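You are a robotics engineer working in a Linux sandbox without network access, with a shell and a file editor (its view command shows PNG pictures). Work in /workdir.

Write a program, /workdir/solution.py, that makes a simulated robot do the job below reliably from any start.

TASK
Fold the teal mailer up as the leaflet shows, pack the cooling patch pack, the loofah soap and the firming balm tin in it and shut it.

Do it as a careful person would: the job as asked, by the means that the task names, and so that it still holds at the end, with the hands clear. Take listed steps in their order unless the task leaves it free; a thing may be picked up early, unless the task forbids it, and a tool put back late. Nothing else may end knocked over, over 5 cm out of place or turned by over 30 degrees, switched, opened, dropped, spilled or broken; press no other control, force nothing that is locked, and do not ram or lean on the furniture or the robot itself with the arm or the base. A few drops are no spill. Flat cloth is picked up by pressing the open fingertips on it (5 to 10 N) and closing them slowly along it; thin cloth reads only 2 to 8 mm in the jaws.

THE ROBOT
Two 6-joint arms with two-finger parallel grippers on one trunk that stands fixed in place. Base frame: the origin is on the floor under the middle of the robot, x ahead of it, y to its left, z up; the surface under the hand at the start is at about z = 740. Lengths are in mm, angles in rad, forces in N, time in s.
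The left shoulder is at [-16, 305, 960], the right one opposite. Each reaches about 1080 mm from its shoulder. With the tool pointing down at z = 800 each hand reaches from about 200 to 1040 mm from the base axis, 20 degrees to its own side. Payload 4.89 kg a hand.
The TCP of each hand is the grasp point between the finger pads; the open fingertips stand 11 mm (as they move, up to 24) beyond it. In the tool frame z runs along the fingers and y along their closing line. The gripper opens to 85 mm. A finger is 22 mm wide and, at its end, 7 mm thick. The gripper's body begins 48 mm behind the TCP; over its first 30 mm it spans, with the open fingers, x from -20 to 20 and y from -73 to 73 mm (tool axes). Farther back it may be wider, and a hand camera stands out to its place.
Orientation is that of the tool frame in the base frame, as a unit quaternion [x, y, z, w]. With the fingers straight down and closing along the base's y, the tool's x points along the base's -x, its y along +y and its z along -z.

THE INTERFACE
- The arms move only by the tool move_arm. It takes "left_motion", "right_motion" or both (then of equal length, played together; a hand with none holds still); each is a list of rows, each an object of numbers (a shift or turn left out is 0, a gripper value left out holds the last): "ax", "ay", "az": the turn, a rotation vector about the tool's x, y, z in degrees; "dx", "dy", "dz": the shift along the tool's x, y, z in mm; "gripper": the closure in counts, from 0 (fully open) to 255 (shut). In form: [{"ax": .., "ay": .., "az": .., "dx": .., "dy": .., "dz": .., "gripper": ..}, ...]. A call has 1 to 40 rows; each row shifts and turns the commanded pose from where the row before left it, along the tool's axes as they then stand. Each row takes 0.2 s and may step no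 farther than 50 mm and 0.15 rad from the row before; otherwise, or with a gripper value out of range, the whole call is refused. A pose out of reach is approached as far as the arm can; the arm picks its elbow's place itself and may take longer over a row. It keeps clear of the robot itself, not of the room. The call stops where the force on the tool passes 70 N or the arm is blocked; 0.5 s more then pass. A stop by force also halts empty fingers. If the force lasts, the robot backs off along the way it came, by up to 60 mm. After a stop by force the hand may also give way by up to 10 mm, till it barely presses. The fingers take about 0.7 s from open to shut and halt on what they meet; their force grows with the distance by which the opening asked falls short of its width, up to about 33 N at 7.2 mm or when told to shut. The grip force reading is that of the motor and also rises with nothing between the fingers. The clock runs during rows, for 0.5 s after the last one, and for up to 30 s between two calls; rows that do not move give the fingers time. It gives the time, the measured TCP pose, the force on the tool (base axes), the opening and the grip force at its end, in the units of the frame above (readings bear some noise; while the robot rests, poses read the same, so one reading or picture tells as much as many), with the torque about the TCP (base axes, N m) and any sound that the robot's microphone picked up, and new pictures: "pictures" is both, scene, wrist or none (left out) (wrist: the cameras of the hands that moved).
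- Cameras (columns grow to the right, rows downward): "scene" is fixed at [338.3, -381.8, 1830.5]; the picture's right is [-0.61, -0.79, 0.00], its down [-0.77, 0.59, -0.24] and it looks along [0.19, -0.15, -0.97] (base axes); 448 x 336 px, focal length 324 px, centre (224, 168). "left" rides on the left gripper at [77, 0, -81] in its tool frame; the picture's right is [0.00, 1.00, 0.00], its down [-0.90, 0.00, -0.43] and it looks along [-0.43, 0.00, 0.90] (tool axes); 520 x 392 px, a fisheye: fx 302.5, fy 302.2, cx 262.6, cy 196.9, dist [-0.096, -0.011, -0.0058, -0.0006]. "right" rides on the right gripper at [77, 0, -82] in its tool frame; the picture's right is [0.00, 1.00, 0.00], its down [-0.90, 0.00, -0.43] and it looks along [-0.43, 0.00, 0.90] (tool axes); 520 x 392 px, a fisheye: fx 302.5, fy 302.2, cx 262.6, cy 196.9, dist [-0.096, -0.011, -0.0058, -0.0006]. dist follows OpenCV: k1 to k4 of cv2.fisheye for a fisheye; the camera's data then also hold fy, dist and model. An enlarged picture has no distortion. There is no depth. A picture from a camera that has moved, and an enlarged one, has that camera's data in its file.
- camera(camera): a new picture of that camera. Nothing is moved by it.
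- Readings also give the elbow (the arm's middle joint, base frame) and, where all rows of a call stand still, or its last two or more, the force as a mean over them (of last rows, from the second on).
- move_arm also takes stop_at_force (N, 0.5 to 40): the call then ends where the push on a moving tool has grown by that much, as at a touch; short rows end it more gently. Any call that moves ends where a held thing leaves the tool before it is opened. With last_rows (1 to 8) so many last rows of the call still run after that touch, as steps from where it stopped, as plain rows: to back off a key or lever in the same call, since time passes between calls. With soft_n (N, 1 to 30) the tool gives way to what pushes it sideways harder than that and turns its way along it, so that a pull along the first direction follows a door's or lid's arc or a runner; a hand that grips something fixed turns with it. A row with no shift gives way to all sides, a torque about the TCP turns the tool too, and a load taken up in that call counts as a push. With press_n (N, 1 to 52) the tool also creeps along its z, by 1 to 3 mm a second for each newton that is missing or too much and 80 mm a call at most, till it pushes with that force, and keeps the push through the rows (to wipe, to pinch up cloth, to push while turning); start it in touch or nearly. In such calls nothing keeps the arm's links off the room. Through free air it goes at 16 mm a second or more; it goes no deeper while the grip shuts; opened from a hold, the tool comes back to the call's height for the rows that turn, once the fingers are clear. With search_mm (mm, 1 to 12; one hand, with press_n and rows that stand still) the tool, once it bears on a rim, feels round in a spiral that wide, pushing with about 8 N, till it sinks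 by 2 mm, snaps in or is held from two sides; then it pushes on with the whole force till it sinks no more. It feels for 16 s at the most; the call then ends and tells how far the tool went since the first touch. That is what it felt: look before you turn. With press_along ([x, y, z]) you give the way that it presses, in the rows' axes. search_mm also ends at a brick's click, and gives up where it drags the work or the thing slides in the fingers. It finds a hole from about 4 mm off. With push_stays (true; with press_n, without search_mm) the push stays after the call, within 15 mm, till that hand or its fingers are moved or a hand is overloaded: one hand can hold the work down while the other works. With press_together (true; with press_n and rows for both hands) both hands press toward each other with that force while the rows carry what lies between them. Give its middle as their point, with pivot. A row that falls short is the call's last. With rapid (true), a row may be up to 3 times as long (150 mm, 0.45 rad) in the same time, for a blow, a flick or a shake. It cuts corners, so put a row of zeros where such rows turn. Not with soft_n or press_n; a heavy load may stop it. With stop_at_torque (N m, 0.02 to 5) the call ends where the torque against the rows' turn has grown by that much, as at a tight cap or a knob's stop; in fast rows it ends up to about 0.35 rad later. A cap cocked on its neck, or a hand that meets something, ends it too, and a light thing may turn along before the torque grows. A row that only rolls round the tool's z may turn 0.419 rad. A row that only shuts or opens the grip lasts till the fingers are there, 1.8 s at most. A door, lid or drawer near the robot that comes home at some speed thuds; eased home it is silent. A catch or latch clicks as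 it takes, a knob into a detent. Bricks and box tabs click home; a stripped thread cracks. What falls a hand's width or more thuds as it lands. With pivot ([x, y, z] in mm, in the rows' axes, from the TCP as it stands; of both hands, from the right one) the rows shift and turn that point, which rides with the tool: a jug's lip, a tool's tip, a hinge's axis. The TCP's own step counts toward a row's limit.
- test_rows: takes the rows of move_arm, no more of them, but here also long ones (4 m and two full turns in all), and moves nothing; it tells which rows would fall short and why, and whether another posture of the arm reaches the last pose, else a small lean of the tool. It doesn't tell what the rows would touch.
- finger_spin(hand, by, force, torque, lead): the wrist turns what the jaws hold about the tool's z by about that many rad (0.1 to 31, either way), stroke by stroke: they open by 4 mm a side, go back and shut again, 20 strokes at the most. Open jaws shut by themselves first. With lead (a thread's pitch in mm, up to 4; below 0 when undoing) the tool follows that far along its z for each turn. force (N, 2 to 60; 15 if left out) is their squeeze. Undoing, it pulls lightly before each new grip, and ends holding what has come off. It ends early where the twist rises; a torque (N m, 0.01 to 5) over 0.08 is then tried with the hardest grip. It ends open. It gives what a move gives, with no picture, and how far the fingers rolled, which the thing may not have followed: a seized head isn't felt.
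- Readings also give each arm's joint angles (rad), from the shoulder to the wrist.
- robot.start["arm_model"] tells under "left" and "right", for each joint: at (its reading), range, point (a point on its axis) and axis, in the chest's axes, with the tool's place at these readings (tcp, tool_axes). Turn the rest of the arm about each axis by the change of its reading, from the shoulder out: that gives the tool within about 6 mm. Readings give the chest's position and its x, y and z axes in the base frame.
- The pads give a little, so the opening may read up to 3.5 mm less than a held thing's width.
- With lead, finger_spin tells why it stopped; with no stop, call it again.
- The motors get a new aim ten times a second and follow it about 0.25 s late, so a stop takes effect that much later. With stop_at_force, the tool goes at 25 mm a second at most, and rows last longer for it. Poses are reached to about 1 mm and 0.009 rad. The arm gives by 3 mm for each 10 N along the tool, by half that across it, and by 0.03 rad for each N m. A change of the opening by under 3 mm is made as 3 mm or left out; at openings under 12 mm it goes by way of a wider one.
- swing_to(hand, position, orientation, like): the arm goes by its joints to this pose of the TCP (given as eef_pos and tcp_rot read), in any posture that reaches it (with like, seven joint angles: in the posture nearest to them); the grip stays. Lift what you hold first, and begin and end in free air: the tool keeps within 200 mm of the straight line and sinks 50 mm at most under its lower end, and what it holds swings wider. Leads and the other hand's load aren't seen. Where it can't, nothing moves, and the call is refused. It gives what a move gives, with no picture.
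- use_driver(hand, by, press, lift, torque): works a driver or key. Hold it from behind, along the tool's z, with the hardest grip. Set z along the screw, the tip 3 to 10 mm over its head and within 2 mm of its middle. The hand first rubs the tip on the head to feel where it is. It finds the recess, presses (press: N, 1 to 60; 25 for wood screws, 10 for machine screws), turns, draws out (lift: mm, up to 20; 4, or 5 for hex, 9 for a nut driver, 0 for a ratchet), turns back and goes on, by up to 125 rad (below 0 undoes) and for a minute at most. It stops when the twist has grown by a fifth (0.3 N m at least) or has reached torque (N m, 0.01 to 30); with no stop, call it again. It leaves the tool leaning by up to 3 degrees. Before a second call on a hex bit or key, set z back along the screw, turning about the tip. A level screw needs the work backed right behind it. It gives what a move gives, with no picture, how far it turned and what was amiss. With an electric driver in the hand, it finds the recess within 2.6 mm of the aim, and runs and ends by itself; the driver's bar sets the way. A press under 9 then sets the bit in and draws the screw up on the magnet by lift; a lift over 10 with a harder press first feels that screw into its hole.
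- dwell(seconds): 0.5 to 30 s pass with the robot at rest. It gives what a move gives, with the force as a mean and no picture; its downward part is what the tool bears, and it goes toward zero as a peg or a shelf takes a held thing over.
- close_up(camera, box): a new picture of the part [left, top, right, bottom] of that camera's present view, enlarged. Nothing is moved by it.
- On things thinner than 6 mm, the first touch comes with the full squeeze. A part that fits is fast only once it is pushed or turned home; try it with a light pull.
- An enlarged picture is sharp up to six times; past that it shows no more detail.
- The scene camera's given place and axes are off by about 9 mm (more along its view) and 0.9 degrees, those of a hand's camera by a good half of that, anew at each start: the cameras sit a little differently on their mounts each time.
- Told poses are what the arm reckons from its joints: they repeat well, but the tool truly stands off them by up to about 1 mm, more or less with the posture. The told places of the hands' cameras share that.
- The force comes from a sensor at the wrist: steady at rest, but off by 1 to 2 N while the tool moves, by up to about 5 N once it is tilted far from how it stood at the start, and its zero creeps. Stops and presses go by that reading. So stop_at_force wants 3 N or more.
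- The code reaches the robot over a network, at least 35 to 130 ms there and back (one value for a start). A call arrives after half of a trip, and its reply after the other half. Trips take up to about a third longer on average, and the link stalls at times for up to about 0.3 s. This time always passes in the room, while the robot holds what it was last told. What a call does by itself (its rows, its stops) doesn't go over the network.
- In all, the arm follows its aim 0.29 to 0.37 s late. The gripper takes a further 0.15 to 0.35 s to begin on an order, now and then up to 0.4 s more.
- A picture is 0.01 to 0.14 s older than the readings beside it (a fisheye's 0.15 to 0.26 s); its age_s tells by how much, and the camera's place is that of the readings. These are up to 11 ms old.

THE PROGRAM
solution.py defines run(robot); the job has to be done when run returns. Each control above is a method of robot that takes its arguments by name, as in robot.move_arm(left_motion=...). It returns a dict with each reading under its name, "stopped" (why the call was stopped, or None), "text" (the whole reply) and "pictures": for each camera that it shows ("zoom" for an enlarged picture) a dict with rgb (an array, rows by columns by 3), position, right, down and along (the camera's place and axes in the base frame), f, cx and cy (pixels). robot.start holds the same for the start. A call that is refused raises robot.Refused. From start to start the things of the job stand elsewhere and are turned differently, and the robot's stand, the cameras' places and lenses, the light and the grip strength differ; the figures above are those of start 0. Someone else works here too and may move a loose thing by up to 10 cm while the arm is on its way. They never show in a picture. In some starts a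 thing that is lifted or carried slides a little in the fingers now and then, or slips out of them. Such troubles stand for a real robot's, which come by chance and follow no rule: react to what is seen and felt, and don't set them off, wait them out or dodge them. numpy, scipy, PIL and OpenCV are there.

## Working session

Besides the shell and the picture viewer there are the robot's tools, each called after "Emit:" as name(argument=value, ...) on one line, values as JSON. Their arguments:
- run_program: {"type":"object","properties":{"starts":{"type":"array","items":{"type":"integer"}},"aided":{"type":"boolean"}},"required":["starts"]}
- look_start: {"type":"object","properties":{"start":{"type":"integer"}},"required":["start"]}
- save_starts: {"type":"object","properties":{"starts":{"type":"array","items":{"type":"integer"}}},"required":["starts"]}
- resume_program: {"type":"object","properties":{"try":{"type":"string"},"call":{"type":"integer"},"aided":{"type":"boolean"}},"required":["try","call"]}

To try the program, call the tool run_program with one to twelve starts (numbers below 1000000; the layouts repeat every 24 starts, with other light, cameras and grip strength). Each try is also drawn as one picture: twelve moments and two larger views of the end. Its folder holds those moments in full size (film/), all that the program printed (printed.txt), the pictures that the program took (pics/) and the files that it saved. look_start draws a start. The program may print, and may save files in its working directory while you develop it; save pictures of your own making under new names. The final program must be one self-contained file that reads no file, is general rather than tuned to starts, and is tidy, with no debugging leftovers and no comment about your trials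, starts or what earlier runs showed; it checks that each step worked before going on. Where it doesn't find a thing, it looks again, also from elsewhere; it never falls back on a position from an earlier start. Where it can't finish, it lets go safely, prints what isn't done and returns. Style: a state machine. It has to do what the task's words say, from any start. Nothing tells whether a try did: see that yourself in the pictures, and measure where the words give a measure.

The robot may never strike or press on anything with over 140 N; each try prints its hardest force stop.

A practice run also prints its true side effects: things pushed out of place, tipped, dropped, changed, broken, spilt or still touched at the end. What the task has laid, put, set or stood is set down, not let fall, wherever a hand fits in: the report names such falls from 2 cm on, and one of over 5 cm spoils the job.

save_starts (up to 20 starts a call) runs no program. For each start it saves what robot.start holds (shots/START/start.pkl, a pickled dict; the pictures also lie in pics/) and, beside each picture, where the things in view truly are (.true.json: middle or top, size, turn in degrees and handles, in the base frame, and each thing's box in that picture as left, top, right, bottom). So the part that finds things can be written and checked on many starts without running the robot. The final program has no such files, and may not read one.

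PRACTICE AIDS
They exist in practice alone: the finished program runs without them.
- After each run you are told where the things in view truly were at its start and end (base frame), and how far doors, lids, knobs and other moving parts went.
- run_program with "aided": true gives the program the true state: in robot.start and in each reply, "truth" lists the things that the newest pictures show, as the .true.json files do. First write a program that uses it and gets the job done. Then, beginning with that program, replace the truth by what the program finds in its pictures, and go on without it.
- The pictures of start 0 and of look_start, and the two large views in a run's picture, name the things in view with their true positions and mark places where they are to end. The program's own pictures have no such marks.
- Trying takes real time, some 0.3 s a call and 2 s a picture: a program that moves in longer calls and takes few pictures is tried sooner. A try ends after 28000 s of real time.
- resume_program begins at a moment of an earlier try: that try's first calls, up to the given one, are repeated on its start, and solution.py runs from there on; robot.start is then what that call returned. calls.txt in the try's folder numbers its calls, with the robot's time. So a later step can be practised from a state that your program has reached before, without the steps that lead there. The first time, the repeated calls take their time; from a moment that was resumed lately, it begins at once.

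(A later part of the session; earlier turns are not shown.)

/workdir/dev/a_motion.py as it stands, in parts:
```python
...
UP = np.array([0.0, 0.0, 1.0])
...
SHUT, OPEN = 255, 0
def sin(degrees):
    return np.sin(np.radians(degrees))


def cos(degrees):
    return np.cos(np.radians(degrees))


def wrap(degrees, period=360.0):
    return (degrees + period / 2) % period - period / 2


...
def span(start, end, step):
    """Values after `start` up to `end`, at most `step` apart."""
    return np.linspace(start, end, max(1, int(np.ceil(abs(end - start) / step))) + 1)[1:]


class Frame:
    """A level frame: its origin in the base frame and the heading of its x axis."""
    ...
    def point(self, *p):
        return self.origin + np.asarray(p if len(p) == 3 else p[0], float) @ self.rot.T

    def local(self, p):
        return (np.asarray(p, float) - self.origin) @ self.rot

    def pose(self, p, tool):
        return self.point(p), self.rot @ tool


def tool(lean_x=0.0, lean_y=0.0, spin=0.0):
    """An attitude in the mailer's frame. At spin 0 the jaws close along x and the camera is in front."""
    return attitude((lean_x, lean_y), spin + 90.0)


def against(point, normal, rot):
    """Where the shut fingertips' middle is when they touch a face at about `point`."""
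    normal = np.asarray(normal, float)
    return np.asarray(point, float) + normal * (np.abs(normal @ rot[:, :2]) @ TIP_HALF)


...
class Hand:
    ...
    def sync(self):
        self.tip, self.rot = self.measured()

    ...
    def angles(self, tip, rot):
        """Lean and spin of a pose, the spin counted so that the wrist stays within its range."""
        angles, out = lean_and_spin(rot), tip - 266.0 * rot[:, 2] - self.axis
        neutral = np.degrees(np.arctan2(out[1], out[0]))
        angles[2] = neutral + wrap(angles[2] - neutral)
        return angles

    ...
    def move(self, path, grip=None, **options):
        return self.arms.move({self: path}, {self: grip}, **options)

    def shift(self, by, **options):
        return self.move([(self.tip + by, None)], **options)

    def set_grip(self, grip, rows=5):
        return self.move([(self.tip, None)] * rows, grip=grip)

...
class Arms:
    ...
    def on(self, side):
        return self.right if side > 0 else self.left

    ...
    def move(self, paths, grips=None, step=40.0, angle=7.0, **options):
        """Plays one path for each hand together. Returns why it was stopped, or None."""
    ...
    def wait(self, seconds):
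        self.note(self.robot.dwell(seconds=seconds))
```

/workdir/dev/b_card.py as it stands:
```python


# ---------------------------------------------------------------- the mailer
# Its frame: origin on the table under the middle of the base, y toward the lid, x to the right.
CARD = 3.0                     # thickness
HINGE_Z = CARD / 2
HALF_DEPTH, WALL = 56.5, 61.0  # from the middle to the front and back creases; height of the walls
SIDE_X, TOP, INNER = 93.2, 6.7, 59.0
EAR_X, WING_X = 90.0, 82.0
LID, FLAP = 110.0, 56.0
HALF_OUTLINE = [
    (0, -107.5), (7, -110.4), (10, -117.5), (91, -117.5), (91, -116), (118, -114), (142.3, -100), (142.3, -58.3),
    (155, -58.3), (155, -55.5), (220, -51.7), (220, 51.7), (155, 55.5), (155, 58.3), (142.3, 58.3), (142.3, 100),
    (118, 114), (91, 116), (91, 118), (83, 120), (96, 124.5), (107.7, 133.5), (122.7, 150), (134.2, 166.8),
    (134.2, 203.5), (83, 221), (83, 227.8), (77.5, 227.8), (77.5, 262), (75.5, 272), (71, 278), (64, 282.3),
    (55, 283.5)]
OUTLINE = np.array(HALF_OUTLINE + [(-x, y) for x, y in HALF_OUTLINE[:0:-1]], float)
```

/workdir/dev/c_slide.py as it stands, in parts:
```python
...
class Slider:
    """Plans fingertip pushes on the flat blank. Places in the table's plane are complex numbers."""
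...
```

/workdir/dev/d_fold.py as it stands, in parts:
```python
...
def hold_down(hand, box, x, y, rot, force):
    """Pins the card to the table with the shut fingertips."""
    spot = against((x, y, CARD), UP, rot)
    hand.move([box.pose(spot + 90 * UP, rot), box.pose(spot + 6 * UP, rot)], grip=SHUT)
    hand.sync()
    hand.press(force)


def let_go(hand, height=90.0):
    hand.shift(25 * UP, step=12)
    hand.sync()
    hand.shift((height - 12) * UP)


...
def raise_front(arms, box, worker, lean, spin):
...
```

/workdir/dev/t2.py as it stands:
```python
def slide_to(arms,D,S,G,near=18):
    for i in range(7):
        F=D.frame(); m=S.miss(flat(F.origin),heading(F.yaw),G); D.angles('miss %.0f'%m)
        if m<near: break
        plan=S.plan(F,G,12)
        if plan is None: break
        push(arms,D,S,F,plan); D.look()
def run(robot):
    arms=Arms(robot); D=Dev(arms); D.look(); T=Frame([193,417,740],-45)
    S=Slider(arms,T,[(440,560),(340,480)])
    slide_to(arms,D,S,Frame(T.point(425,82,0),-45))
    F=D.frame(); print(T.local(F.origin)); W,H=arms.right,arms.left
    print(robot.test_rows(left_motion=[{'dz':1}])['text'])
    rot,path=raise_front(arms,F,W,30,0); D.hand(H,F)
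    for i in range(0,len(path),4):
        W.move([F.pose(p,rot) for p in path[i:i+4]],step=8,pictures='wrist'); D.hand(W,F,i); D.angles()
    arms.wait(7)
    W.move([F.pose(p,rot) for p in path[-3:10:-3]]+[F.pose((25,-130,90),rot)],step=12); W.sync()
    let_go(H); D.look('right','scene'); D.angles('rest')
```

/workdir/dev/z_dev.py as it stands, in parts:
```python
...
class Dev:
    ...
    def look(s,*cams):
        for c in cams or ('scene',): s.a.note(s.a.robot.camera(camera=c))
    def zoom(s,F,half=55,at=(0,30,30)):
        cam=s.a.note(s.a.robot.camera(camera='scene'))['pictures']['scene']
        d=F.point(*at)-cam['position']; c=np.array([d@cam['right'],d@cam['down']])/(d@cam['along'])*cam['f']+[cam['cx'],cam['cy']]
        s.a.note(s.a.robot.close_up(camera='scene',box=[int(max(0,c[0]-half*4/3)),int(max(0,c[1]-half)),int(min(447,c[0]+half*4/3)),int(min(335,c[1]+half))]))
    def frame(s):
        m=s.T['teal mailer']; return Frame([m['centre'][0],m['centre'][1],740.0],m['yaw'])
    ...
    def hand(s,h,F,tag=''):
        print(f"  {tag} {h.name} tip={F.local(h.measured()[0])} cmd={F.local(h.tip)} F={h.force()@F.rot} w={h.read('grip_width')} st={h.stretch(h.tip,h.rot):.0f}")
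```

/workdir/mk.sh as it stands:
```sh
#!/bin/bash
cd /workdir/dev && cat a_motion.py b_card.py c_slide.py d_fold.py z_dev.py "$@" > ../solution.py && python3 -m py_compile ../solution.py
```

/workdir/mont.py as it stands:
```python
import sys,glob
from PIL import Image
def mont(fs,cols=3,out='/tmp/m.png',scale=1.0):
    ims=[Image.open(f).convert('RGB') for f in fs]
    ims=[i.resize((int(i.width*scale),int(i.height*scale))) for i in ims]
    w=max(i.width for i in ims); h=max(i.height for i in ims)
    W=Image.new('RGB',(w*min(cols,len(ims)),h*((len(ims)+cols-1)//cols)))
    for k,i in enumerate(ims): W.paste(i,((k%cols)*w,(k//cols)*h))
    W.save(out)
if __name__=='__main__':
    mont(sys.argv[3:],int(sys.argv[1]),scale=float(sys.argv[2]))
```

Emit:
resume_program(try="runs/021_start9", call=58, aided=true)

```text
start 9: the program ran to its end; ended at 196 s after 38 calls; force stops 0; side effects: none; picture: runs/027_start9/film.png
truly, at the start (base frame, mm): teal mailer middle [734.0, 91.0, 741.0], turned -19.0 degrees; cooling patch pack middle [563.0, 356.0, 749.0], turned 53.0 degrees; teal mailer inside top [735.0, 94.0, 743.0], turned -19.0 degrees; loofah soap middle [419.0, 309.0, 750.0], turned -97.0 degrees; firming balm tin middle [1046.0, -174.0, 749.0], turned 58.0 degrees; wiring chart middle [768.0, 598.0, 873.0], turned 135.0 degrees; teal mailer front wall middle [705.0, 9.0, 741.0], turned to 0.0 degrees (shut 90.0, open 0.0); teal mailer left front ear middle [597.0, 48.0, 741.0], turned to -0.0 degrees (shut 90.0, open 0.0); teal mailer left lid wing middle [693.0, 289.0, 741.0], turned to 0.0 degrees (shut 90.0, open 0.0); teal mailer right front ear middle [814.0, -28.0, 741.0], turned to -0.0 degrees (shut 90.0, open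 0.0); teal mailer tuck flap middle [818.0, 331.0, 741.0], turned to -0.0 degrees (shut 90.0, open 0.0); teal mailer left outer wall middle [617.0, 132.0, 741.0], turned to -0.0 degrees (shut 90.0, open 0.0); teal mailer left wall top middle [585.0, 143.0, 741.0], turned to 0.0 degrees (shut 90.0, open 0.0); teal mailer left back ear middle [654.0, 210.0, 741.0], turned to 0.0 degrees (shut 90.0, open 0.0); teal mailer lid middle [791.0, 253.0, 741.0], turned to -0.0 degrees (shut 90.0, open 0.0); teal mailer right outer wall middle [851.0, 50.0, 741.0], turned to -0.0 degrees (shut 90.0, open 0.0)
truly, at the end (base frame, mm): teal mailer middle [552.0, 182.0, 742.0], turned -43.0 degrees; cooling patch pack middle [440.0, 559.0, 749.0], turned 53.0 degrees; teal mailer inside top [555.0, 185.0, 743.0], turned -43.0 degrees; loofah soap middle [340.0, 479.0, 750.0], turned -97.0 degrees; firming balm tin middle [1046.0, -174.0, 749.0], turned 58.0 degrees; teal mailer front wall middle [510.0, 137.0, 771.0], turned to 79.6 degrees (shut 90.0, open 0.0); teal mailer back wall middle [612.0, 246.0, 742.0], turned to -0.0 degrees (shut 90.0, open 0.0); teal mailer right front ear middle [594.0, 58.0, 770.0], turned to -1.3 degrees (shut 90.0, open 0.0); teal mailer left front ear middle [426.0, 215.0, 770.0], turned to -1.3 degrees (shut 90.0, open 0.0); teal mailer left outer wall middle [462.0, 267.0, 742.0], turned to 0.0 degrees (shut 90.0, open 0.0); teal mailer right outer wall middle [643.0, 97.0, 742.0], turned to 0.0 degrees (shut 90.0, open 0.0); teal mailer left back ear middle [527.0, 323.0, 742.0], turned to 0.0 degrees (shut 90.0, open 0.0); teal mailer right back ear middle [695.0, 166.0, 742.0], turned to 0.0 degrees (shut 90.0, open 0.0); teal mailer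 lid middle [670.0, 308.0, 741.0], turned to 0.0 degrees (shut 90.0, open 0.0); teal mailer left wall top middle [437.0, 290.0, 742.0], turned to 0.0 degrees (shut 90.0, open 0.0); teal mailer right wall top middle [667.0, 74.0, 742.0], turned to 0.0 degrees (shut 90.0, open 0.0)
truly, parts that move: teal mailer front wall turns from 90 (shut) to 0 (open) degrees: 0 at the start, 0 to 135.6 on the way, 79.6 at the end; teal mailer left front ear turns from 90 (shut) to 0 (open) degrees: -0 at the start, -2.2 to -0 on the way, -1.3 at the end; teal mailer left lid wing turns from 90 (shut) to 0 (open) degrees: 0 at the start, 0 to 0.1 on the way, -0 at the end; teal mailer right front ear turns from 90 (shut) to 0 (open) degrees: -0 at the start, -2.2 to -0 on the way, -1.3 at the end; teal mailer tuck flap turns from 90 (shut) to 0 (open) degrees: -0 at the start, -0 to -0 on the way, 0 at the end; teal mailer left outer wall turns from 90 (shut) to 0 (open) degrees: -0 at the start, -0 to -0 on the way, 0 at the end; teal mailer left wall top turns from 90 (shut) to 0 (open) degrees: 0 at the start, 0 to 0 on the way, 0 at the end; teal mailer left back ear turns from 90 (shut) to 0 (open) degrees: 0 at the start, 0 to 0 on the way, 0 at the end
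miss 57 t=122 FW=1 [593.0, 213.0, 741.0] -47.0 0
   STOP stopped in row 8 (left hand): the force on the tool changed by as much as was asked; the commanded pose now lies on the row's line, as far along as the tool got
  left ((88+232j), 215, 220) 20 740.300047999904
miss 122 t=135 FW=1 [490.0, 178.0, 742.0] -15.0 0
   STOP stopped in row 8 (left hand): the force on the tool changed by as much as was asked; the commanded pose now lies on the row's line, as far along as the tool got
  left ((-122+127j), -10, 20) 16 740.200047999904
miss 56 t=146 FW=1 [563.0, 189.0, 742.0] -30.0 0
   STOP stopped in row 8 (left hand): the force on the tool changed by as much as was asked; the commanded pose now lies on the row's line, as far along as the tool got
  left ((152+69j), 225, 260) 4 740.3000959998079
miss 28 t=154 FW=1 [540.0, 180.0, 742.0] -38.0 0
   STOP stopped in row 8 (left hand): the force on the tool changed by as much as was asked; the commanded pose now lies on the row's line, as far along as the tool got
  left ((-122+127j), -10, 20) 3 740.500095999808
miss 10 t=162 FW=1 [552.0, 182.0, 742.0] -43.0 0
[420.   87.7   0. ]
every row is in reach
   left tip=[10.6 22.7  7.4] cmd=[10.4 22.  -5.5] F=[-5.3 -5.1 46.2] w=0.0 st=343
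  0 right tip=[  26.1 -116.6   -2.9] cmd=[  25.  -115.6    0.1] F=[ 0.7 -5.  -4.9] w=0.0 st=425
 t=174 FW=16 [552.0, 182.0, 741.0] -43.0 0
  4 right tip=[  25.8 -104.6   19.5] cmd=[  25.  -103.4   21.5] F=[-0.3 -6.  -2.5] w=0.0 st=436
 t=176 FW=41 [552.0, 182.0, 741.0] -43.0 0
  8 right tip=[ 25.7 -85.5  33.6] cmd=[ 25.  -84.8  35.8] F=[ 0.3 -5.  -3.3] w=0.0 st=455
 t=177 FW=65 [552.0, 182.0, 741.0] -43.0 0
  12 right tip=[ 25.9 -68.3  38.3] cmd=[ 25.  -67.5  40. ] F=[-0.3 -5.3 -2.5] w=0.0 st=473
 t=179 FW=89 [552.0, 182.0, 741.0] -43.0 0
  16 right tip=[ 25.8 -51.1  36.1] cmd=[ 25. -50.  37.] F=[ 0.3 -4.5 -1.8] w=0.0 st=491
 t=180 FW=112 [552.0, 182.0, 741.0] -43.0 0
  20 right tip=[ 25.9 -36.2  27.7] cmd=[ 25.  -35.1  27.3] F=[-0.6 -6.7  0.5] w=0.0 st=506
 t=182 FW=135 LFE=-1 RFE=-1 [552.0, 182.0, 741.0] -43.0 0
rest t=195 FW=80 LFE=-1 RFE=-1 [552.0, 182.0, 742.0] -43.0 0
```

```bash
cd /workdir && tail -3 runs/027_start9/calls.txt | cut -c1-150
cat >> dev/d_fold.py <<'EOF'


def counts(width):
    return int(np.clip(round(255 * (1 - width / 85.3)), 0, 255))


def on_front_wall(box, hand, pitch=0.0, lift=0.0):
    """The pose of a hand that grips the front wall, the blank tipped up about its front crease and lifted."""
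    angle = REST - pitch
    tip = np.array([0, -HALF_DEPTH - 24 * cos(angle), HINGE_Z + 24 * sin(angle) + lift])
    return box.pose(tip, tool(0, angle - 90, 90 * hand.side))


def grip_front_wall(box, hand):
    hand.move([on_front_wall(box, hand, lift=70)], grip=counts(45))
    hand.move([on_front_wall(box, hand)], step=25)
    hand.set_grip(SHUT)


def release_front_wall(box, hand):
    hand.set_grip(counts(35))
    hand.move([on_front_wall(box, hand, lift=70)])


def behind_lid(box, side, angle):
    """The pose of a finger that bears the lid by its flap, at this angle round the back crease."""
    rot = tool(side * np.interp(angle, (10, 60), (70, 55)), 0, -90 * side)
    along, outward = np.array([0, cos(angle), sin(angle)]), np.array([0, sin(angle), -cos(angle)])
    return box.pose(np.array([60 * side, HALF_DEPTH, HINGE_Z]) + 200 * along + 14 * outward, rot)


def hold_side(hand, box):
    hold_down(hand, box, 135 * hand.side, -5, tool(38 * hand.side, 0, 90 * hand.side), 25)


def ear_pose(box, side, end, angle, clear=0.0):
    """The pose of a finger on the outer face of an ear (end: -1 front, 1 back) folded by this angle."""
    rot = tool(45 * side, 0, 90 * side)
    along, outward = np.array([side * cos(angle), -end * sin(angle), 0]), np.array([side * sin(angle), end * cos(angle), 0])
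    touch = np.array([EAR_X * side, end * (HALF_DEPTH + 3), 18]) + 35 * along + (HINGE_Z + clear) * outward
    return box.pose(against(touch, outward, rot), rot)


def drawn_back(pose, by):
    return pose[0] - by * pose[1][:, 2], pose[1]


REST = 80.0
EOF
cat > dev/t3.py <<'EOF'
def back(arms,D,F,W):
    H=arms.on(-W.side); s=W.side
    grip_front_wall(F,H); D.hand(H,F,'grip')
    start=behind_lid(F,s,10); out=(start[0]+F.rot@np.array([110*s,0,10]),start[1])
    arms.move({W:[(out[0]+UP*80,out[1]),out]},{W:SHUT})
    H.move([on_front_wall(F,H,15,15),on_front_wall(F,H,30,30)],step=15,angle=5); D.look(); D.angles('lifted'); print(D.T['lid']['centre'],D.T['tuck flap']['centre']); D.hand(H,F)
    W.move([start],step=25)
    H.move([on_front_wall(F,H,15,15),on_front_wall(F,H,5,1)],step=10,angle=4); D.look(); D.angles('lowered'); D.hand(H,F)
    release_front_wall(F,H)
    hold_down(H,F,-25*s,-20,tool(-20*s,-10,0),30); D.hand(H,F); D.look(); D.angles('held')
    W.move([behind_lid(F,s,a) for a in span(10,95,6)],step=25); D.look(); D.angles('95'); D.hand(W,F)
    W.move([behind_lid(F,s,a) for a in span(95,42,8)],step=30); D.look(); D.angles('42')
    let_go(H,110); hold_side(H,F); D.hand(H,F)
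    W.move([behind_lid(F,s,a) for a in span(42,140,7)],step=25); D.look(); D.angles('140'); D.hand(W,F)
    arms.wait(7)
    W.move([behind_lid(F,s,a) for a in span(140,74,8)],step=30); W.move([drawn_back((W.tip,W.rot),120)]); D.look(); D.angles('rest')
def ears(arms,D,F,W):
    s=W.side
    for e in (-1,1):
        first=ear_pose(F,s,e,0,16)
        W.move([drawn_back(first,110),first],grip=SHUT)
        W.move([ear_pose(F,s,e,a) for a in [0,*span(0,140,10)]],step=10,pictures='wrist'); D.angles('ear'); D.hand(W,F)
        arms.wait(4)
        W.move([ear_pose(F,s,e,a) for a in span(140,60,16)]+[drawn_back(ear_pose(F,s,e,60),110)],step=25,pictures='wrist'); D.angles('rest')
def run(robot):
    arms=Arms(robot); D=Dev(arms); D.look(); F=D.frame(); L,R=arms.both
    back(arms,D,F,L); F=D.frame()
    ears(arms,D,F,L); let_go(R); D.look(); F=D.frame(); hold_side(L,F); ears(arms,D,F,R); let_go(L); D.zoom(F); D.angles()
EOF
./mk.sh t3.py
```

```text
94 195.2 s move_arm
95 195.4 s camera
96 195.5 s camera
```

Emit:
resume_program(try="runs/027_start9", call=96, aided=true)

```text
start 9: the program ran to its end; ended at 315 s after 54 calls; force stops 0; side effects: none; picture: runs/028_start9/film.png
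truly, at the start (base frame, mm): teal mailer middle [734.0, 91.0, 741.0], turned -19.0 degrees; cooling patch pack middle [563.0, 356.0, 749.0], turned 53.0 degrees; teal mailer inside top [735.0, 94.0, 743.0], turned -19.0 degrees; loofah soap middle [419.0, 309.0, 750.0], turned -97.0 degrees; firming balm tin middle [1046.0, -174.0, 749.0], turned 58.0 degrees; wiring chart middle [768.0, 598.0, 873.0], turned 135.0 degrees; teal mailer front wall middle [705.0, 9.0, 741.0], turned to 0.0 degrees (shut 90.0, open 0.0); teal mailer left front ear middle [597.0, 48.0, 741.0], turned to -0.0 degrees (shut 90.0, open 0.0); teal mailer left lid wing middle [693.0, 289.0, 741.0], turned to 0.0 degrees (shut 90.0, open 0.0); teal mailer right front ear middle [814.0, -28.0, 741.0], turned to -0.0 degrees (shut 90.0, open 0.0); teal mailer tuck flap middle [818.0, 331.0, 741.0], turned to -0.0 degrees (shut 90.0, open 0.0); teal mailer left outer wall middle [617.0, 132.0, 741.0], turned to -0.0 degrees (shut 90.0, open 0.0); teal mailer left wall top middle [585.0, 143.0, 741.0], turned to 0.0 degrees (shut 90.0, open 0.0); teal mailer left back ear middle [654.0, 210.0, 741.0], turned to 0.0 degrees (shut 90.0, open 0.0); teal mailer lid middle [791.0, 253.0, 741.0], turned to -0.0 degrees (shut 90.0, open 0.0); teal mailer right outer wall middle [851.0, 50.0, 741.0], turned to -0.0 degrees (shut 90.0, open 0.0)
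truly, at the end (base frame, mm): teal mailer middle [555.0, 247.0, 742.0], turned -38.0 degrees; cooling patch pack middle [440.0, 559.0, 749.0], turned 53.0 degrees; teal mailer inside top [557.0, 250.0, 743.0], turned -38.0 degrees; loofah soap middle [340.0, 479.0, 750.0], turned -97.0 degrees; firming balm tin middle [1046.0, -174.0, 749.0], turned 58.0 degrees; teal mailer right inner wall middle [706.0, 130.0, 742.0], turned to 0.0 degrees (shut 90.0, open 0.0); teal mailer right wall top middle [680.0, 150.0, 742.0], turned to 0.4 degrees (shut 90.0, open 0.0); teal mailer right front ear middle [606.0, 126.0, 770.0], turned to 0.6 degrees (shut 90.0, open 0.0); teal mailer right outer wall middle [653.0, 171.0, 742.0], turned to 0.1 degrees (shut 90.0, open 0.0); teal mailer left front ear middle [424.0, 265.0, 769.0], turned to -1.3 degrees (shut 90.0, open 0.0); teal mailer right back ear middle [698.0, 244.0, 742.0], turned to 0.1 degrees (shut 90.0, open 0.0); teal mailer front wall middle [515.0, 195.0, 771.0], turned to 74.1 degrees (shut 90.0, open 0.0); teal mailer left outer wall middle [456.0, 322.0, 742.0], turned to -0.0 degrees (shut 90.0, open 0.0); teal mailer left wall top middle [430.0, 343.0, 742.0], turned to 0.0 degrees (shut 90.0, open 0.0); teal mailer left inner wall middle [403.0, 363.0, 742.0], turned to -0.0 degrees (shut 90.0, open 0.0); teal mailer left back ear middle [516.0, 385.0, 742.0], turned to 0.2 degrees (shut 90.0, open 0.0)
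truly, parts that move: teal mailer front wall turns from 90 (shut) to 0 (open) degrees: 0 at the start, 0 to 135.6 on the way, 74.1 at the end; teal mailer left front ear turns from 90 (shut) to 0 (open) degrees: -0 at the start, -2.2 to -0 on the way, -1.3 at the end; teal mailer left lid wing turns from 90 (shut) to 0 (open) degrees: 0 at the start, 0 to 0.1 on the way, 0 at the end; teal mailer right front ear turns from 90 (shut) to 0 (open) degrees: -0 at the start, -2.2 to 0.6 on the way, 0.6 at the end; teal mailer tuck flap turns from 90 (shut) to 0 (open) degrees: -0 at the start, -0 to -0 on the way, 0 at the end; teal mailer left outer wall turns from 90 (shut) to 0 (open) degrees: -0 at the start, -0 to 0.2 on the way, -0 at the end; teal mailer left wall top turns from 90 (shut) to 0 (open) degrees: 0 at the start, 0 to 0 on the way, 0 at the end; teal mailer left back ear turns from 90 (shut) to 0 (open) degrees: 0 at the start, 0 to 0.2 on the way, 0.2 at the end
2.5  49.9] cmd=[  0.  -71.9  49.9] F=[-0.6 -0.4 -2.5] w=2.9 st=441
lowered t=216 FW=75 LFE=-1 RFE=-1 [551.0, 182.0, 742.0] -43.0 0
   right tip=[ -0.6 -63.7  25.2] cmd=[  0.  -62.7  25.7] F=[-0.  -0.8 -0.4] w=2.9 st=537
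   right tip=[ 24.2 -21.8   4.4] cmd=[ 24.4 -21.5  -4.5] F=[-2.8 -8.4 29.7] w=0.0 st=603
held t=226 FW=75 LFE=-1 RFE=-1 [552.0, 182.0, 741.0] -43.0 0
95 t=230 FW=75 LFE=-1 RFE=-1 [552.0, 182.0, 741.0] -43.0 0
   left tip=[-61.   52.7 202. ] cmd=[-60.  53. 202.] F=[0.2 1.3 0.3] w=0.0 st=227
42 t=233 FW=75 LFE=-1 RFE=-1 [552.0, 182.0, 741.0] -43.0 0
   right tip=[134.2  -4.7   9.1] cmd=[134.   -4.6   1.6] F=[-4.6 -6.3 24.7] w=0.0 st=700
140 t=245 FW=75 LFE=-1 RFE=-1 [552.0, 182.0, 741.0] -43.0 0
   left tip=[-59.9 -88.2 141.4] cmd=[-60.  -87.7 140.8] F=[-0.   0.9  0.7] w=0.0 st=145
rest t=257 FW=75 LFE=-1 RFE=-1 [552.0, 182.0, 742.0] -43.0 0
   TXT left hand out of reach, approached as far as the arm can: row 13 (row 13: the arm would meet the robot's body; short by 4.0 mm and 0.052 rad)
   TXT left hand out of reach, approached as far as the arm can: row 1 (row 1: the arm would meet the robot's body; short by 8.0 mm and 0.0 rad)
ear t=262 FW=75 LFE=-1 RFE=-1 [552.0, 182.0, 742.0] -43.0 0
   left tip=[-180.2   22.8  179.6] cmd=[-71.1 -27.6  18. ] F=[-0.4  1.   0.6] w=0.0 st=189
   TXT left hand out of reach, approached as far as the arm can: row 1 (row 1: the arm would meet the robot's body; short by 10.0 mm and 0.0 rad)
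rest t=267 FW=75 LFE=-1 RFE=-1 [552.0, 182.0, 741.0] -43.0 0
   TXT left hand out of reach, approached as far as the arm can: row 1 (row 1: the arm would meet the robot's body; short by 40.0 mm and 0.0 rad)
ear t=272 FW=75 LFE=-1 RFE=-1 [552.0, 182.0, 742.0] -43.0 0
   left tip=[-115.4   64.   197.9] cmd=[-71.1  27.6  18. ] F=[-0.6  0.7  1. ] w=0.0 st=214
rest t=280 FW=75 LFE=-1 RFE=-1 [552.0, 182.0, 742.0] -43.0 0
ear t=292 FW=74 LFE=-1 RFE=1 [555.0, 247.0, 742.0] -38.0 0
   right tip=[ 71.4 -27.   18.1] cmd=[ 71.1 -27.6  18. ] F=[-0.8  0.2  2. ] w=0.0 st=666
rest t=299 FW=74 LFE=-1 RFE=1 [555.0, 247.0, 742.0] -38.0 0
   TXT right hand out of reach, approached as far as the arm can: row 3 (row 3: joint 3 at its end (1 is at the shoulder); short by 16.0 mm and 0.0 rad)
ear t=304 FW=74 LFE=-1 RFE=1 [555.0, 247.0, 742.0] -38.0 0
   right tip=[147.8  12.6  95.9] cmd=[71.1 27.6 18. ] F=[-0.8  0.5  0.6] w=0.0 st=720
rest t=312 FW=74 LFE=-1 RFE=1 [555.0, 247.0, 742.0] -38.0 0
 t=314 FW=74 LFE=-1 RFE=1 [555.0, 247.0, 742.0] -38.0 0
```

```bash
cd /workdir && head -14 runs/028_start9/printed.txt | cut -c1-250; cat runs/028_start9/calls.txt | sed -n '96,115p'; python3 - <<'EOF'
import pickle
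d=pickle.load(open('/workdir/shots/9/start.pkl','rb'))
import json
print(json.dumps(d['arm_model'],default=str)[:3000])
print({k:v for k,v in d.items() if 'joint' in k or 'chest' in k or 'elbow' in k or 'eef' in k})
EOF
```

```text
  grip right tip=[ -0.4 -61.6  24.8] cmd=[ -0.  -60.7  25.1] F=[-0.3 -0.1 -0.6] w=2.9 st=561
lifted t=212 FW=46 LFE=-1 RFE=-1 [552.0, 181.0, 767.0] -43.0 5
[668.0, 308.0, 741.0] [724.0, 367.0, 746.0]
   right tip=[  0.2 -72.5  49.9] cmd=[  0.  -71.9  49.9] F=[-0.6 -0.4 -2.5] w=2.9 st=441
lowered t=216 FW=75 LFE=-1 RFE=-1 [551.0, 182.0, 742.0] -43.0 0
   right tip=[ -0.6 -63.7  25.2] cmd=[  0.  -62.7  25.7] F=[-0.  -0.8 -0.4] w=2.9 st=537
   right tip=[ 24.2 -21.8   4.4] cmd=[ 24.4 -21.5  -4.5] F=[-2.8 -8.4 29.7] w=0.0 st=603
held t=226 FW=75 LFE=-1 RFE=-1 [552.0, 182.0, 741.0] -43.0 0
95 t=230 FW=75 LFE=-1 RFE=-1 [552.0, 182.0, 741.0] -43.0 0
   left tip=[-61.   52.7 202. ] cmd=[-60.  53. 202.] F=[0.2 1.3 0.3] w=0.0 st=227
42 t=233 FW=75 LFE=-1 RFE=-1 [552.0, 182.0, 741.0] -43.0 0
   right tip=[134.2  -4.7   9.1] cmd=[134.   -4.6   1.6] F=[-4.6 -6.3 24.7] w=0.0 st=700
140 t=245 FW=75 LFE=-1 RFE=-1 [552.0, 182.0, 741.0] -43.0 0
   left tip=[-59.9 -88.2 141.4] cmd=[-60.  -87.7 140.8] F=[-0.   0.9  0.7] w=0.0 st=145
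96 195.5 s camera
97 195.7 s camera
98 199.2 s move_arm
99 200.6 s move_arm
100 202.8 s move_arm
101 209.3 s move_arm
102 211.5 s move_arm
103 211.6 s camera
104 214.1 s move_arm
105 216.2 s move_arm
106 216.3 s camera
107 218.6 s move_arm
108 219.7 s move_arm
109 224.7 s move_arm
110 226.3 s move_arm
111 226.5 s camera
112 230.3 s move_arm
113 230.5 s camera
114 233.4 s move_arm
115 233.5 s camera
{"left": {"at": [-0.26826, 0.22707, 0.0, 1.58546, 1.81287, 1.5708, -0.26843], "range": [[-2.96706, 2.96706], [-1.65806, 1.95477], [0.0, 0.0], [0.03491, 2.86234], [-1.15192, 4.76475], [-2.96706, 2.96706], [-3.05433, 3.05433]], "point": [[60.0, 420.0, 0.0], [96.6, 286.9, 0.0], [96.6, 286.9, 0.0], [154.1, 438.6, 414.1], [521.1, 539.5, 320.3], [554.8, 417.0, 320.3], [651.2, 443.5, 220.3]], "axis": [[0.0, 0.0, -1.0], [-0.265, 0.9642, 0.0], [0.0, 0.0, 0.0], [-0.265, 0.9642, 0.0], [0.265, -0.9642, 0.0], [0.9642, 0.265, 0.0004], [-0.0004, -0.0001, 1.0]], "slides": [false, false, false, false, false, false, false], "tcp": [651.3, 443.6, 78.3], "tool_axes": [[-1.0, 0.0001, -0.0004], [0.0001, 1.0, 0.0001], [0.0004, 0.0001, -1.0]]}, "right": {"at": [0.31294, 0.4023, 0.0, 1.3837, 1.78722, 1.57045, 0.31311], "range": [[-2.96706, 2.96706], [-1.65806, 1.95477], [0.0, 0.0], [0.03491, 2.86234], [-1.15192, 4.76475], [-2.96706, 2.96706], [-3.05433, 3.05433]], "point": [[60.0, -420.0, 0.0], [17.5, -288.7, 0.0], [17.5, -288.7, 0.0], [216.1, -362.1, 391.1], [580.5, -244.3, 307.4], [541.4, -123.4, 307.4], [636.7, -92.6, 207.5]], "axis": [[0.0, 0.0, 1.0], [-0.3078, 0.9515, 0.0], [0.0, 0.0, 0.0], [-0.3078, 0.9515, 0.0], [0.3078, -0.9515, 0.0], [-0.9515, -0.3078, -0.0013], [0.0011, 0.0007, -1.0]], "slides": [false, false, false, false, false, false, false], "tcp": [636.8, -92.5, 65.5], "tool_axes": [[-1.0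, 0.0003, -0.0011], [0.0003, 1.0, 0.0007], [0.0011, 0.0007, -1.0]]}}
{'left_eef_pos': [651.4, 443.6, 1038.4], 'left_joint angles': [-0.269, 0.227, 0.0, 1.585, 1.813, 1.571, -0.269], 'left_elbow': [153.9, 438.9, 1374.1], 'right_eef_pos': [636.6, -92.5, 1025.5], 'right_joint angles': [0.312, 0.401, 0.0, 1.384, 1.787, 1.571, 0.312], 'right_elbow': [216.2, -362.2, 1351.1], 'chest position': [-0.1, 0.1, 960.1], 'chest axes': [[1.0, 0.0, 0.0], [0.0, 1.0, 0.0], [0.0, 0.0, 1.0]]}
```

View /workdir/runs/028_start9/film.png

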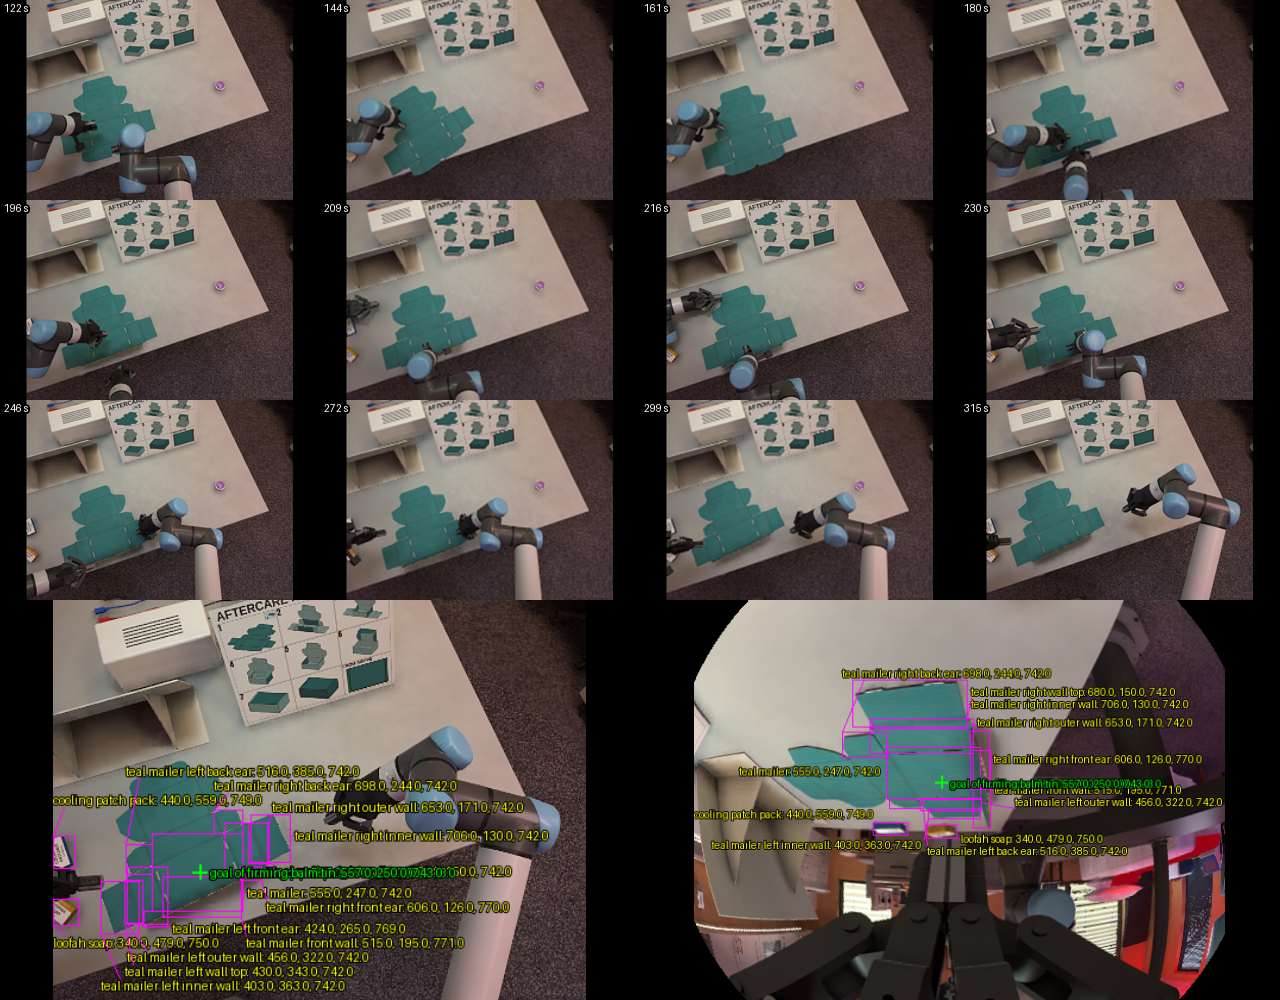

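```bash
cd /workdir
sed -n '58,80p' runs/027_start9/calls.txt | tr '\n' ';'
cat >> dev/d_fold.py <<'EOF'


def drag(hand, box, goal):
    """Slides the mailer along the table by its front wall."""
    grip_front_wall(box, hand)
    turned = wrap(goal.yaw - box.yaw)
    between = [Frame(box.origin + t * (goal.origin - box.origin), box.yaw + t * turned) for t in span(0, 1, 0.25)]
    hand.move([on_front_wall(frame, hand, lift=1.0) for frame in between], step=15, angle=4)
    release_front_wall(goal, hand)
EOF
cat > dev/t4.py <<'EOF'
def seesaw(arms,D,F,T):
    W,H=arms.left,arms.right; s=-1
    corner=np.array([28,-HALF_DEPTH-WALL+12,CARD]); lever=-T.local(F.point(corner))[1]; print('lever',lever)
    rot=tool(0,0,90); tip=corner-[0,7.5,0]
    start=behind_lid(F,s,10); out=(start[0]+F.rot@np.array([100*s,0,10]),start[1])
    arms.move({W:[(out[0]+UP*80,out[1]),out],H:[F.pose(tip+UP*80,rot),F.pose(tip+UP*8,rot)]},{W:SHUT,H:SHUT})
    H.move([F.pose(tip-UP*(lever*0.42+1.5),rot)],step=4); D.look(); D.angles('tipped'); print(D.T['tuck flap']['centre']); D.hand(H,F)
    W.move([start],step=25)
    H.move([F.pose(tip+UP*5,rot)],step=4)
    H.shift(UP*40)
    hold_down(H,F,25,-15,tool(20,-10,0),30); D.look(); D.angles('held')
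    W.move([behind_lid(F,s,a) for a in span(10,100,6)],step=25); D.look(); D.angles('100'); D.hand(W,F)
    W.move([behind_lid(F,s,a) for a in span(100,42,8)],step=30); W.move([drawn_back((W.tip,W.rot),60)]); D.look(); D.angles('42')
    let_go(H,50)
    W.move([F.pose((-180,-40,200),tool(-20,0,0))])
    F=D.frame(); rot,path=raise_front(arms,F,W,30,0)
    W.move([F.pose(p,rot) for p in path],step=8,pictures='wrist'); D.hand(W,F); D.angles()
    arms.wait(7)
    W.move([F.pose(p,rot) for p in path[-3:10:-3]]+[F.pose((-25,-130,90),rot)],step=12); W.sync()
    let_go(H); D.look('left','scene'); D.angles('rest')
def run(robot):
    arms=Arms(robot); D=Dev(arms); D.look(); T=Frame([193,417,740],-45)
    S=Slider(arms,T,[(440,560),(340,480)])
    slide_to(arms,D,S,Frame(T.point(440,72,0),-45),12)
    F=D.frame(); print(T.local(F.origin)); seesaw(arms,D,F,T)
EOF
sed -i 's/^def run(robot):/def _run(robot):/' dev/t2.py dev/t3.py; ./mk.sh x3.py t2.py t4.py
```

```text
58 122.1 s camera;59 122.3 s camera;60 125.9 s move_arm;61 128.2 s move_arm;62 133.3 s move_arm;63 134.8 s move_arm;64 134.9 s camera;65 137.4 s move_arm;66 139.7 s move_arm;67 144.0 s move_arm;68 145.5 s move_arm;69 145.6 s camera;70 148.2 s move_arm;71 150.5 s move_arm;72 152.4 s move_arm;73 153.9 s move_arm;74 154.0 s camera;75 156.7 s move_arm;76 159.0 s move_arm;77 160.8 s move_arm;78 162.5 s move_arm;79 162.6 s camera;80 162.8 s test_rows;
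```

Emit:
resume_program(try="runs/021_start9", call=58, aided=true)

```text
start 9: the program ran to its end; ended at 212 s after 44 calls; force stops 0; side effects: none; picture: runs/029_start9/film.png
truly, at the start (base frame, mm): teal mailer middle [734.0, 91.0, 741.0], turned -19.0 degrees; cooling patch pack middle [563.0, 356.0, 749.0], turned 53.0 degrees; teal mailer inside top [735.0, 94.0, 743.0], turned -19.0 degrees; loofah soap middle [419.0, 309.0, 750.0], turned -97.0 degrees; firming balm tin middle [1046.0, -174.0, 749.0], turned 58.0 degrees; wiring chart middle [768.0, 598.0, 873.0], turned 135.0 degrees; teal mailer front wall middle [705.0, 9.0, 741.0], turned to 0.0 degrees (shut 90.0, open 0.0); teal mailer left front ear middle [597.0, 48.0, 741.0], turned to -0.0 degrees (shut 90.0, open 0.0); teal mailer left lid wing middle [693.0, 289.0, 741.0], turned to 0.0 degrees (shut 90.0, open 0.0); teal mailer right front ear middle [814.0, -28.0, 741.0], turned to -0.0 degrees (shut 90.0, open 0.0); teal mailer tuck flap middle [818.0, 331.0, 741.0], turned to -0.0 degrees (shut 90.0, open 0.0); teal mailer left outer wall middle [617.0, 132.0, 741.0], turned to -0.0 degrees (shut 90.0, open 0.0); teal mailer left wall top middle [585.0, 143.0, 741.0], turned to 0.0 degrees (shut 90.0, open 0.0); teal mailer left back ear middle [654.0, 210.0, 741.0], turned to 0.0 degrees (shut 90.0, open 0.0); teal mailer lid middle [791.0, 253.0, 741.0], turned to -0.0 degrees (shut 90.0, open 0.0); teal mailer right outer wall middle [851.0, 50.0, 741.0], turned to -0.0 degrees (shut 90.0, open 0.0)
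truly, at the end (base frame, mm): teal mailer middle [558.0, 146.0, 741.0], turned -48.0 degrees; cooling patch pack middle [440.0, 559.0, 749.0], turned 53.0 degrees; teal mailer inside top [561.0, 149.0, 743.0], turned -48.0 degrees; loofah soap middle [340.0, 479.0, 750.0], turned -97.0 degrees; firming balm tin middle [1046.0, -174.0, 749.0], turned 58.0 degrees; teal mailer back wall middle [618.0, 200.0, 761.0], turned to 39.0 degrees (shut 90.0, open 0.0); teal mailer front wall middle [512.0, 104.0, 771.0], turned to 78.3 degrees (shut 90.0, open 0.0); teal mailer lid middle [666.0, 245.0, 815.0], turned to 0.7 degrees (shut 90.0, open 0.0); teal mailer left front ear middle [435.0, 189.0, 770.0], turned to 0.0 degrees (shut 90.0, open 0.0); teal mailer left back ear middle [539.0, 284.0, 760.0], turned to 0.0 degrees (shut 90.0, open 0.0); teal mailer right back ear middle [694.0, 115.0, 760.0], turned to -0.0 degrees (shut 90.0, open 0.0); teal mailer left lid wing middle [596.0, 322.0, 815.0], turned to 0.1 degrees (shut 90.0, open 0.0); teal mailer right front ear middle [590.0, 19.0, 770.0], turned to -0.1 degrees (shut 90.0, open 0.0); teal mailer right lid wing middle [737.0, 168.0, 815.0], turned to 0.0 degrees (shut 90.0, open 0.0); teal mailer left outer wall middle [475.0, 238.0, 742.0], turned to 0.0 degrees (shut 90.0, open 0.0); teal mailer right outer wall middle [642.0, 55.0, 742.0], turned to 0.1 degrees (shut 90.0, open 0.0)
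truly, parts that move: teal mailer front wall turns from 90 (shut) to 0 (open) degrees: 0 at the start, -3.2 to 133.6 on the way, 78.3 at the end; teal mailer left front ear turns from 90 (shut) to 0 (open) degrees: -0 at the start, -0 to -0 on the way, 0 at the end; teal mailer left lid wing turns from 90 (shut) to 0 (open) degrees: 0 at the start, 0 to 0.1 on the way, 0.1 at the end; teal mailer right front ear turns from 90 (shut) to 0 (open) degrees: -0 at the start, -0.1 to -0 on the way, -0.1 at the end; teal mailer tuck flap turns from 90 (shut) to 0 (open) degrees: -0 at the start, -0 to 2.2 on the way, 1.4 at the end; teal mailer left outer wall turns from 90 (shut) to 0 (open) degrees: -0 at the start, -0 to -0 on the way, 0 at the end; teal mailer left wall top turns from 90 (shut) to 0 (open) degrees: 0 at the start, 0 to 0 on the way, 0 at the end; teal mailer left back ear turns from 90 (shut) to 0 (open) degrees: 0 at the start, 0 to 0 on the way, 0 at the end
miss 68 t=122 FW=1 [593.0, 213.0, 741.0] -47.0 0
   STOP stopped in row 8 (left hand): the force on the tool changed by as much as was asked; the commanded pose now lies on the row's line, as far along as the tool got
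  left ((-152+69j), -45, -20) 7 740.200047999952
miss 76 t=132 FW=1 [629.0, 152.0, 742.0] -40.0 0
   STOP stopped in row 9 (left hand): the force on the tool changed by as much as was asked; the commanded pose now lies on the row's line, as far along as the tool got
  left ((122+127j), 190, 220) 7 740.300047999952
miss 22 t=142 FW=1 [576.0, 149.0, 742.0] -45.0 0
   STOP stopped in row 9 (left hand): the force on the tool changed by as much as was asked; the commanded pose now lies on the row's line, as far along as the tool got
  left ((122+127j), 190, 220) 2 740.300047999952
miss 11 t=148 FW=1 [560.0, 150.0, 742.0] -47.0 0
[448.3  70.7   0. ]
lever 35.70224003952983
tipped t=156 FW=-3 [551.0, 141.0, 780.0] -47.0 28
[745.0, 324.0, 742.0]
   right tip=[  28.2 -114.   -14.3] cmd=[  28.  -113.   -13.5] F=[ 0.1 -0.9  2.1] w=0.0 st=530
   STOP stopped in row 5 (left hand): the arm was blocked (forearm on something outside); the commanded pose is now the measured one
held t=168 BW=9 FW=1 L=7 TF=1 [558.0, 147.0, 741.0] -47.0 0
100 t=172 BW=92 FW=1 L=10 TF=2 [558.0, 147.0, 741.0] -47.0 0
   left tip=[-59.5  35.7 201.1] cmd=[-60.   35.6 200.9] F=[-0.6  2.2  1.2] w=0.0 st=241
42 t=176 BW=39 FW=1 L=1 TF=1 [558.0, 147.0, 741.0] -47.0 0
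   left tip=[-23.7 -35.1  29.3] cmd=[-25.  -35.1  27.3] F=[ 0.3 -2.3  3.8] w=0.0 st=399
 t=198 BW=39 FW=134 L=1 TF=1 [559.0, 147.0, 741.0] -48.0 0
rest t=212 BW=39 FW=78 L=1 TF=1 [558.0, 146.0, 741.0] -48.0 0
```

```bash
cd /workdir && sed -n '74,104p' runs/029_start9/calls.txt | tr '\n' ';'; ls runs/029_start9/pics runs/029_start9/film; python3 mont.py 3 1.1 $(ls runs/029_start9/pics/*scene.png | tail -6)
```

```text
74 148.5 s camera;75 154.1 s move_arm;76 156.2 s move_arm;77 156.3 s camera;78 159.1 s move_arm;79 161.0 s move_arm;80 161.9 s move_arm;81 166.0 s move_arm;82 167.8 s move_arm;83 167.9 s camera;84 171.8 s move_arm;85 171.9 s camera;86 174.2 s move_arm;87 176.4 s move_arm;88 176.5 s camera;89 177.8 s move_arm;90 178.9 s move_arm;91 182.6 s move_arm;92 184.8 s move_arm;93 189.0 s move_arm;94 190.7 s move_arm;95 192.2 s move_arm;96 198.1 s move_arm;97 205.8 s dwell;98 209.3 s move_arm;99 210.6 s move_arm;100 211.7 s move_arm;101 211.8 s camera;102 212.0 s camera;runs/029_start9/film:
00_122s.png
01_122s.png
02_131s.png
03_132s.png
04_142s.png
05_148s.png
06_166s.png
07_168s.png
08_176s.png
09_189s.png
10_212s.png
11_212s.png

runs/029_start9/pics:
079_scene.json
079_scene.png
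080_scene.json
080_scene.png
086_scene.json
086_scene.png
092_scene.json
092_scene.png
097_scene.json
097_scene.png
100_scene.json
100_scene.png
107_scene.json
107_scene.png
109_scene.json
109_scene.png
112_scene.json
112_scene.png
121_left.json
121_left.png
127_left.json
127_left.png
128_scene.json
128_scene.png
```

View /tmp/m.png

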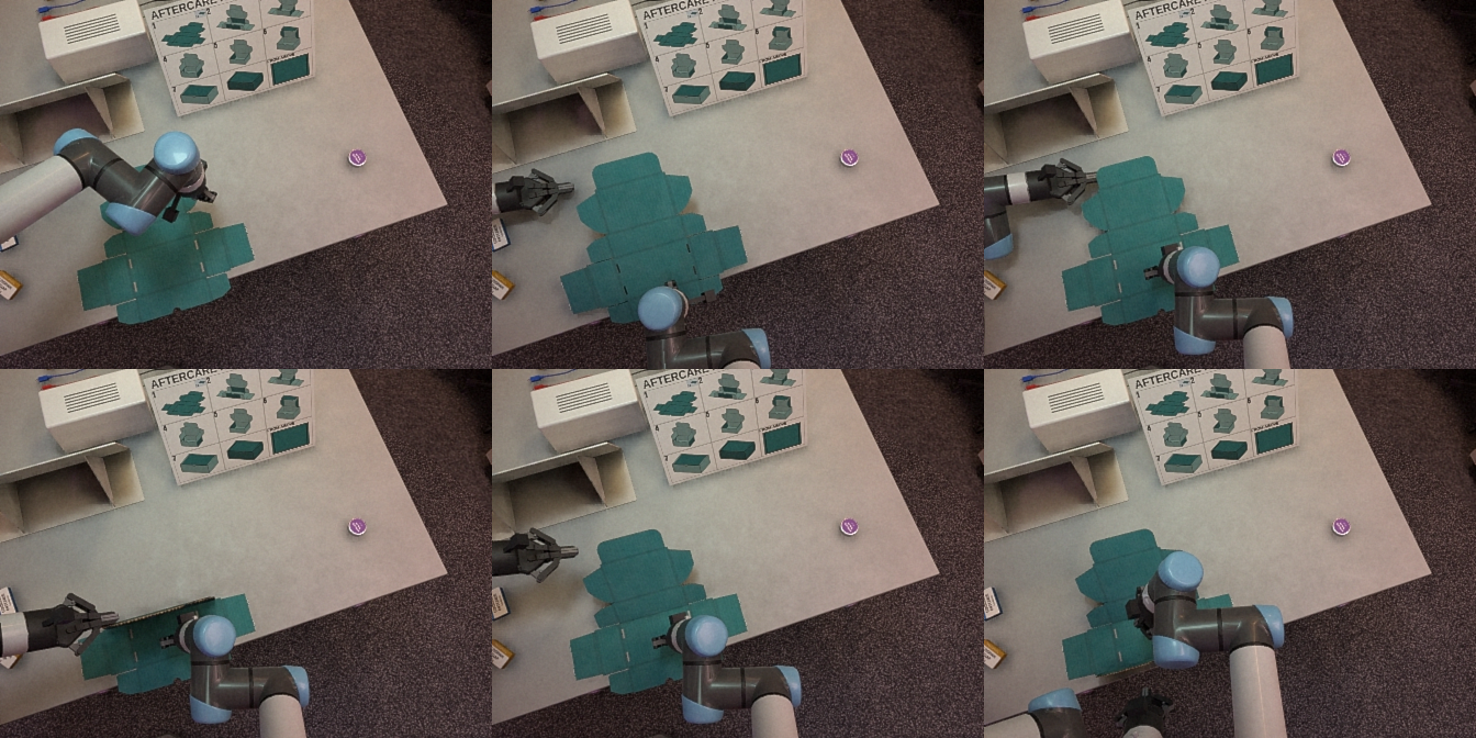

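```bash
cd /workdir
sed -i 's/np.interp(angle, (10, 60), (70, 55))/np.interp(angle, (22, 60), (65, 55))/' dev/d_fold.py
cat > dev/t5.py <<'EOF'
def back2(arms,D,F,W):
    H=arms.on(-W.side); s=W.side
    start=behind_lid(F,s,24)
    W.move([drawn_back(start,90)],grip=SHUT)
    hold_side(H,F); W.move([start],step=25)
    W.move([behind_lid(F,s,a) for a in span(24,142,7)],step=25); D.look(); D.angles('142'); D.hand(W,F)
    arms.wait(7)
    W.move([behind_lid(F,s,a) for a in span(142,72,8)],step=30); W.move([drawn_back((W.tip,W.rot),90)]); D.look(); D.angles('rest')
def run(robot):
    arms=Arms(robot); D=Dev(arms); D.look(); F=D.frame(); L,R=arms.both
    L.move([F.pose((-250,-40,200),tool(0,0,0))])
    drag(R,F,Frame([650,150,740],-70)); D.look(); D.angles('dragged'); F=D.frame()
    back2(arms,D,F,L); F=D.frame()
    ears(arms,D,F,L); let_go(R); D.look(); F=D.frame(); hold_side(L,F); ears(arms,D,F,R); let_go(L); D.zoom(F); D.angles()
EOF
./mk.sh t3.py t5.py
```

```text
(no output)
```

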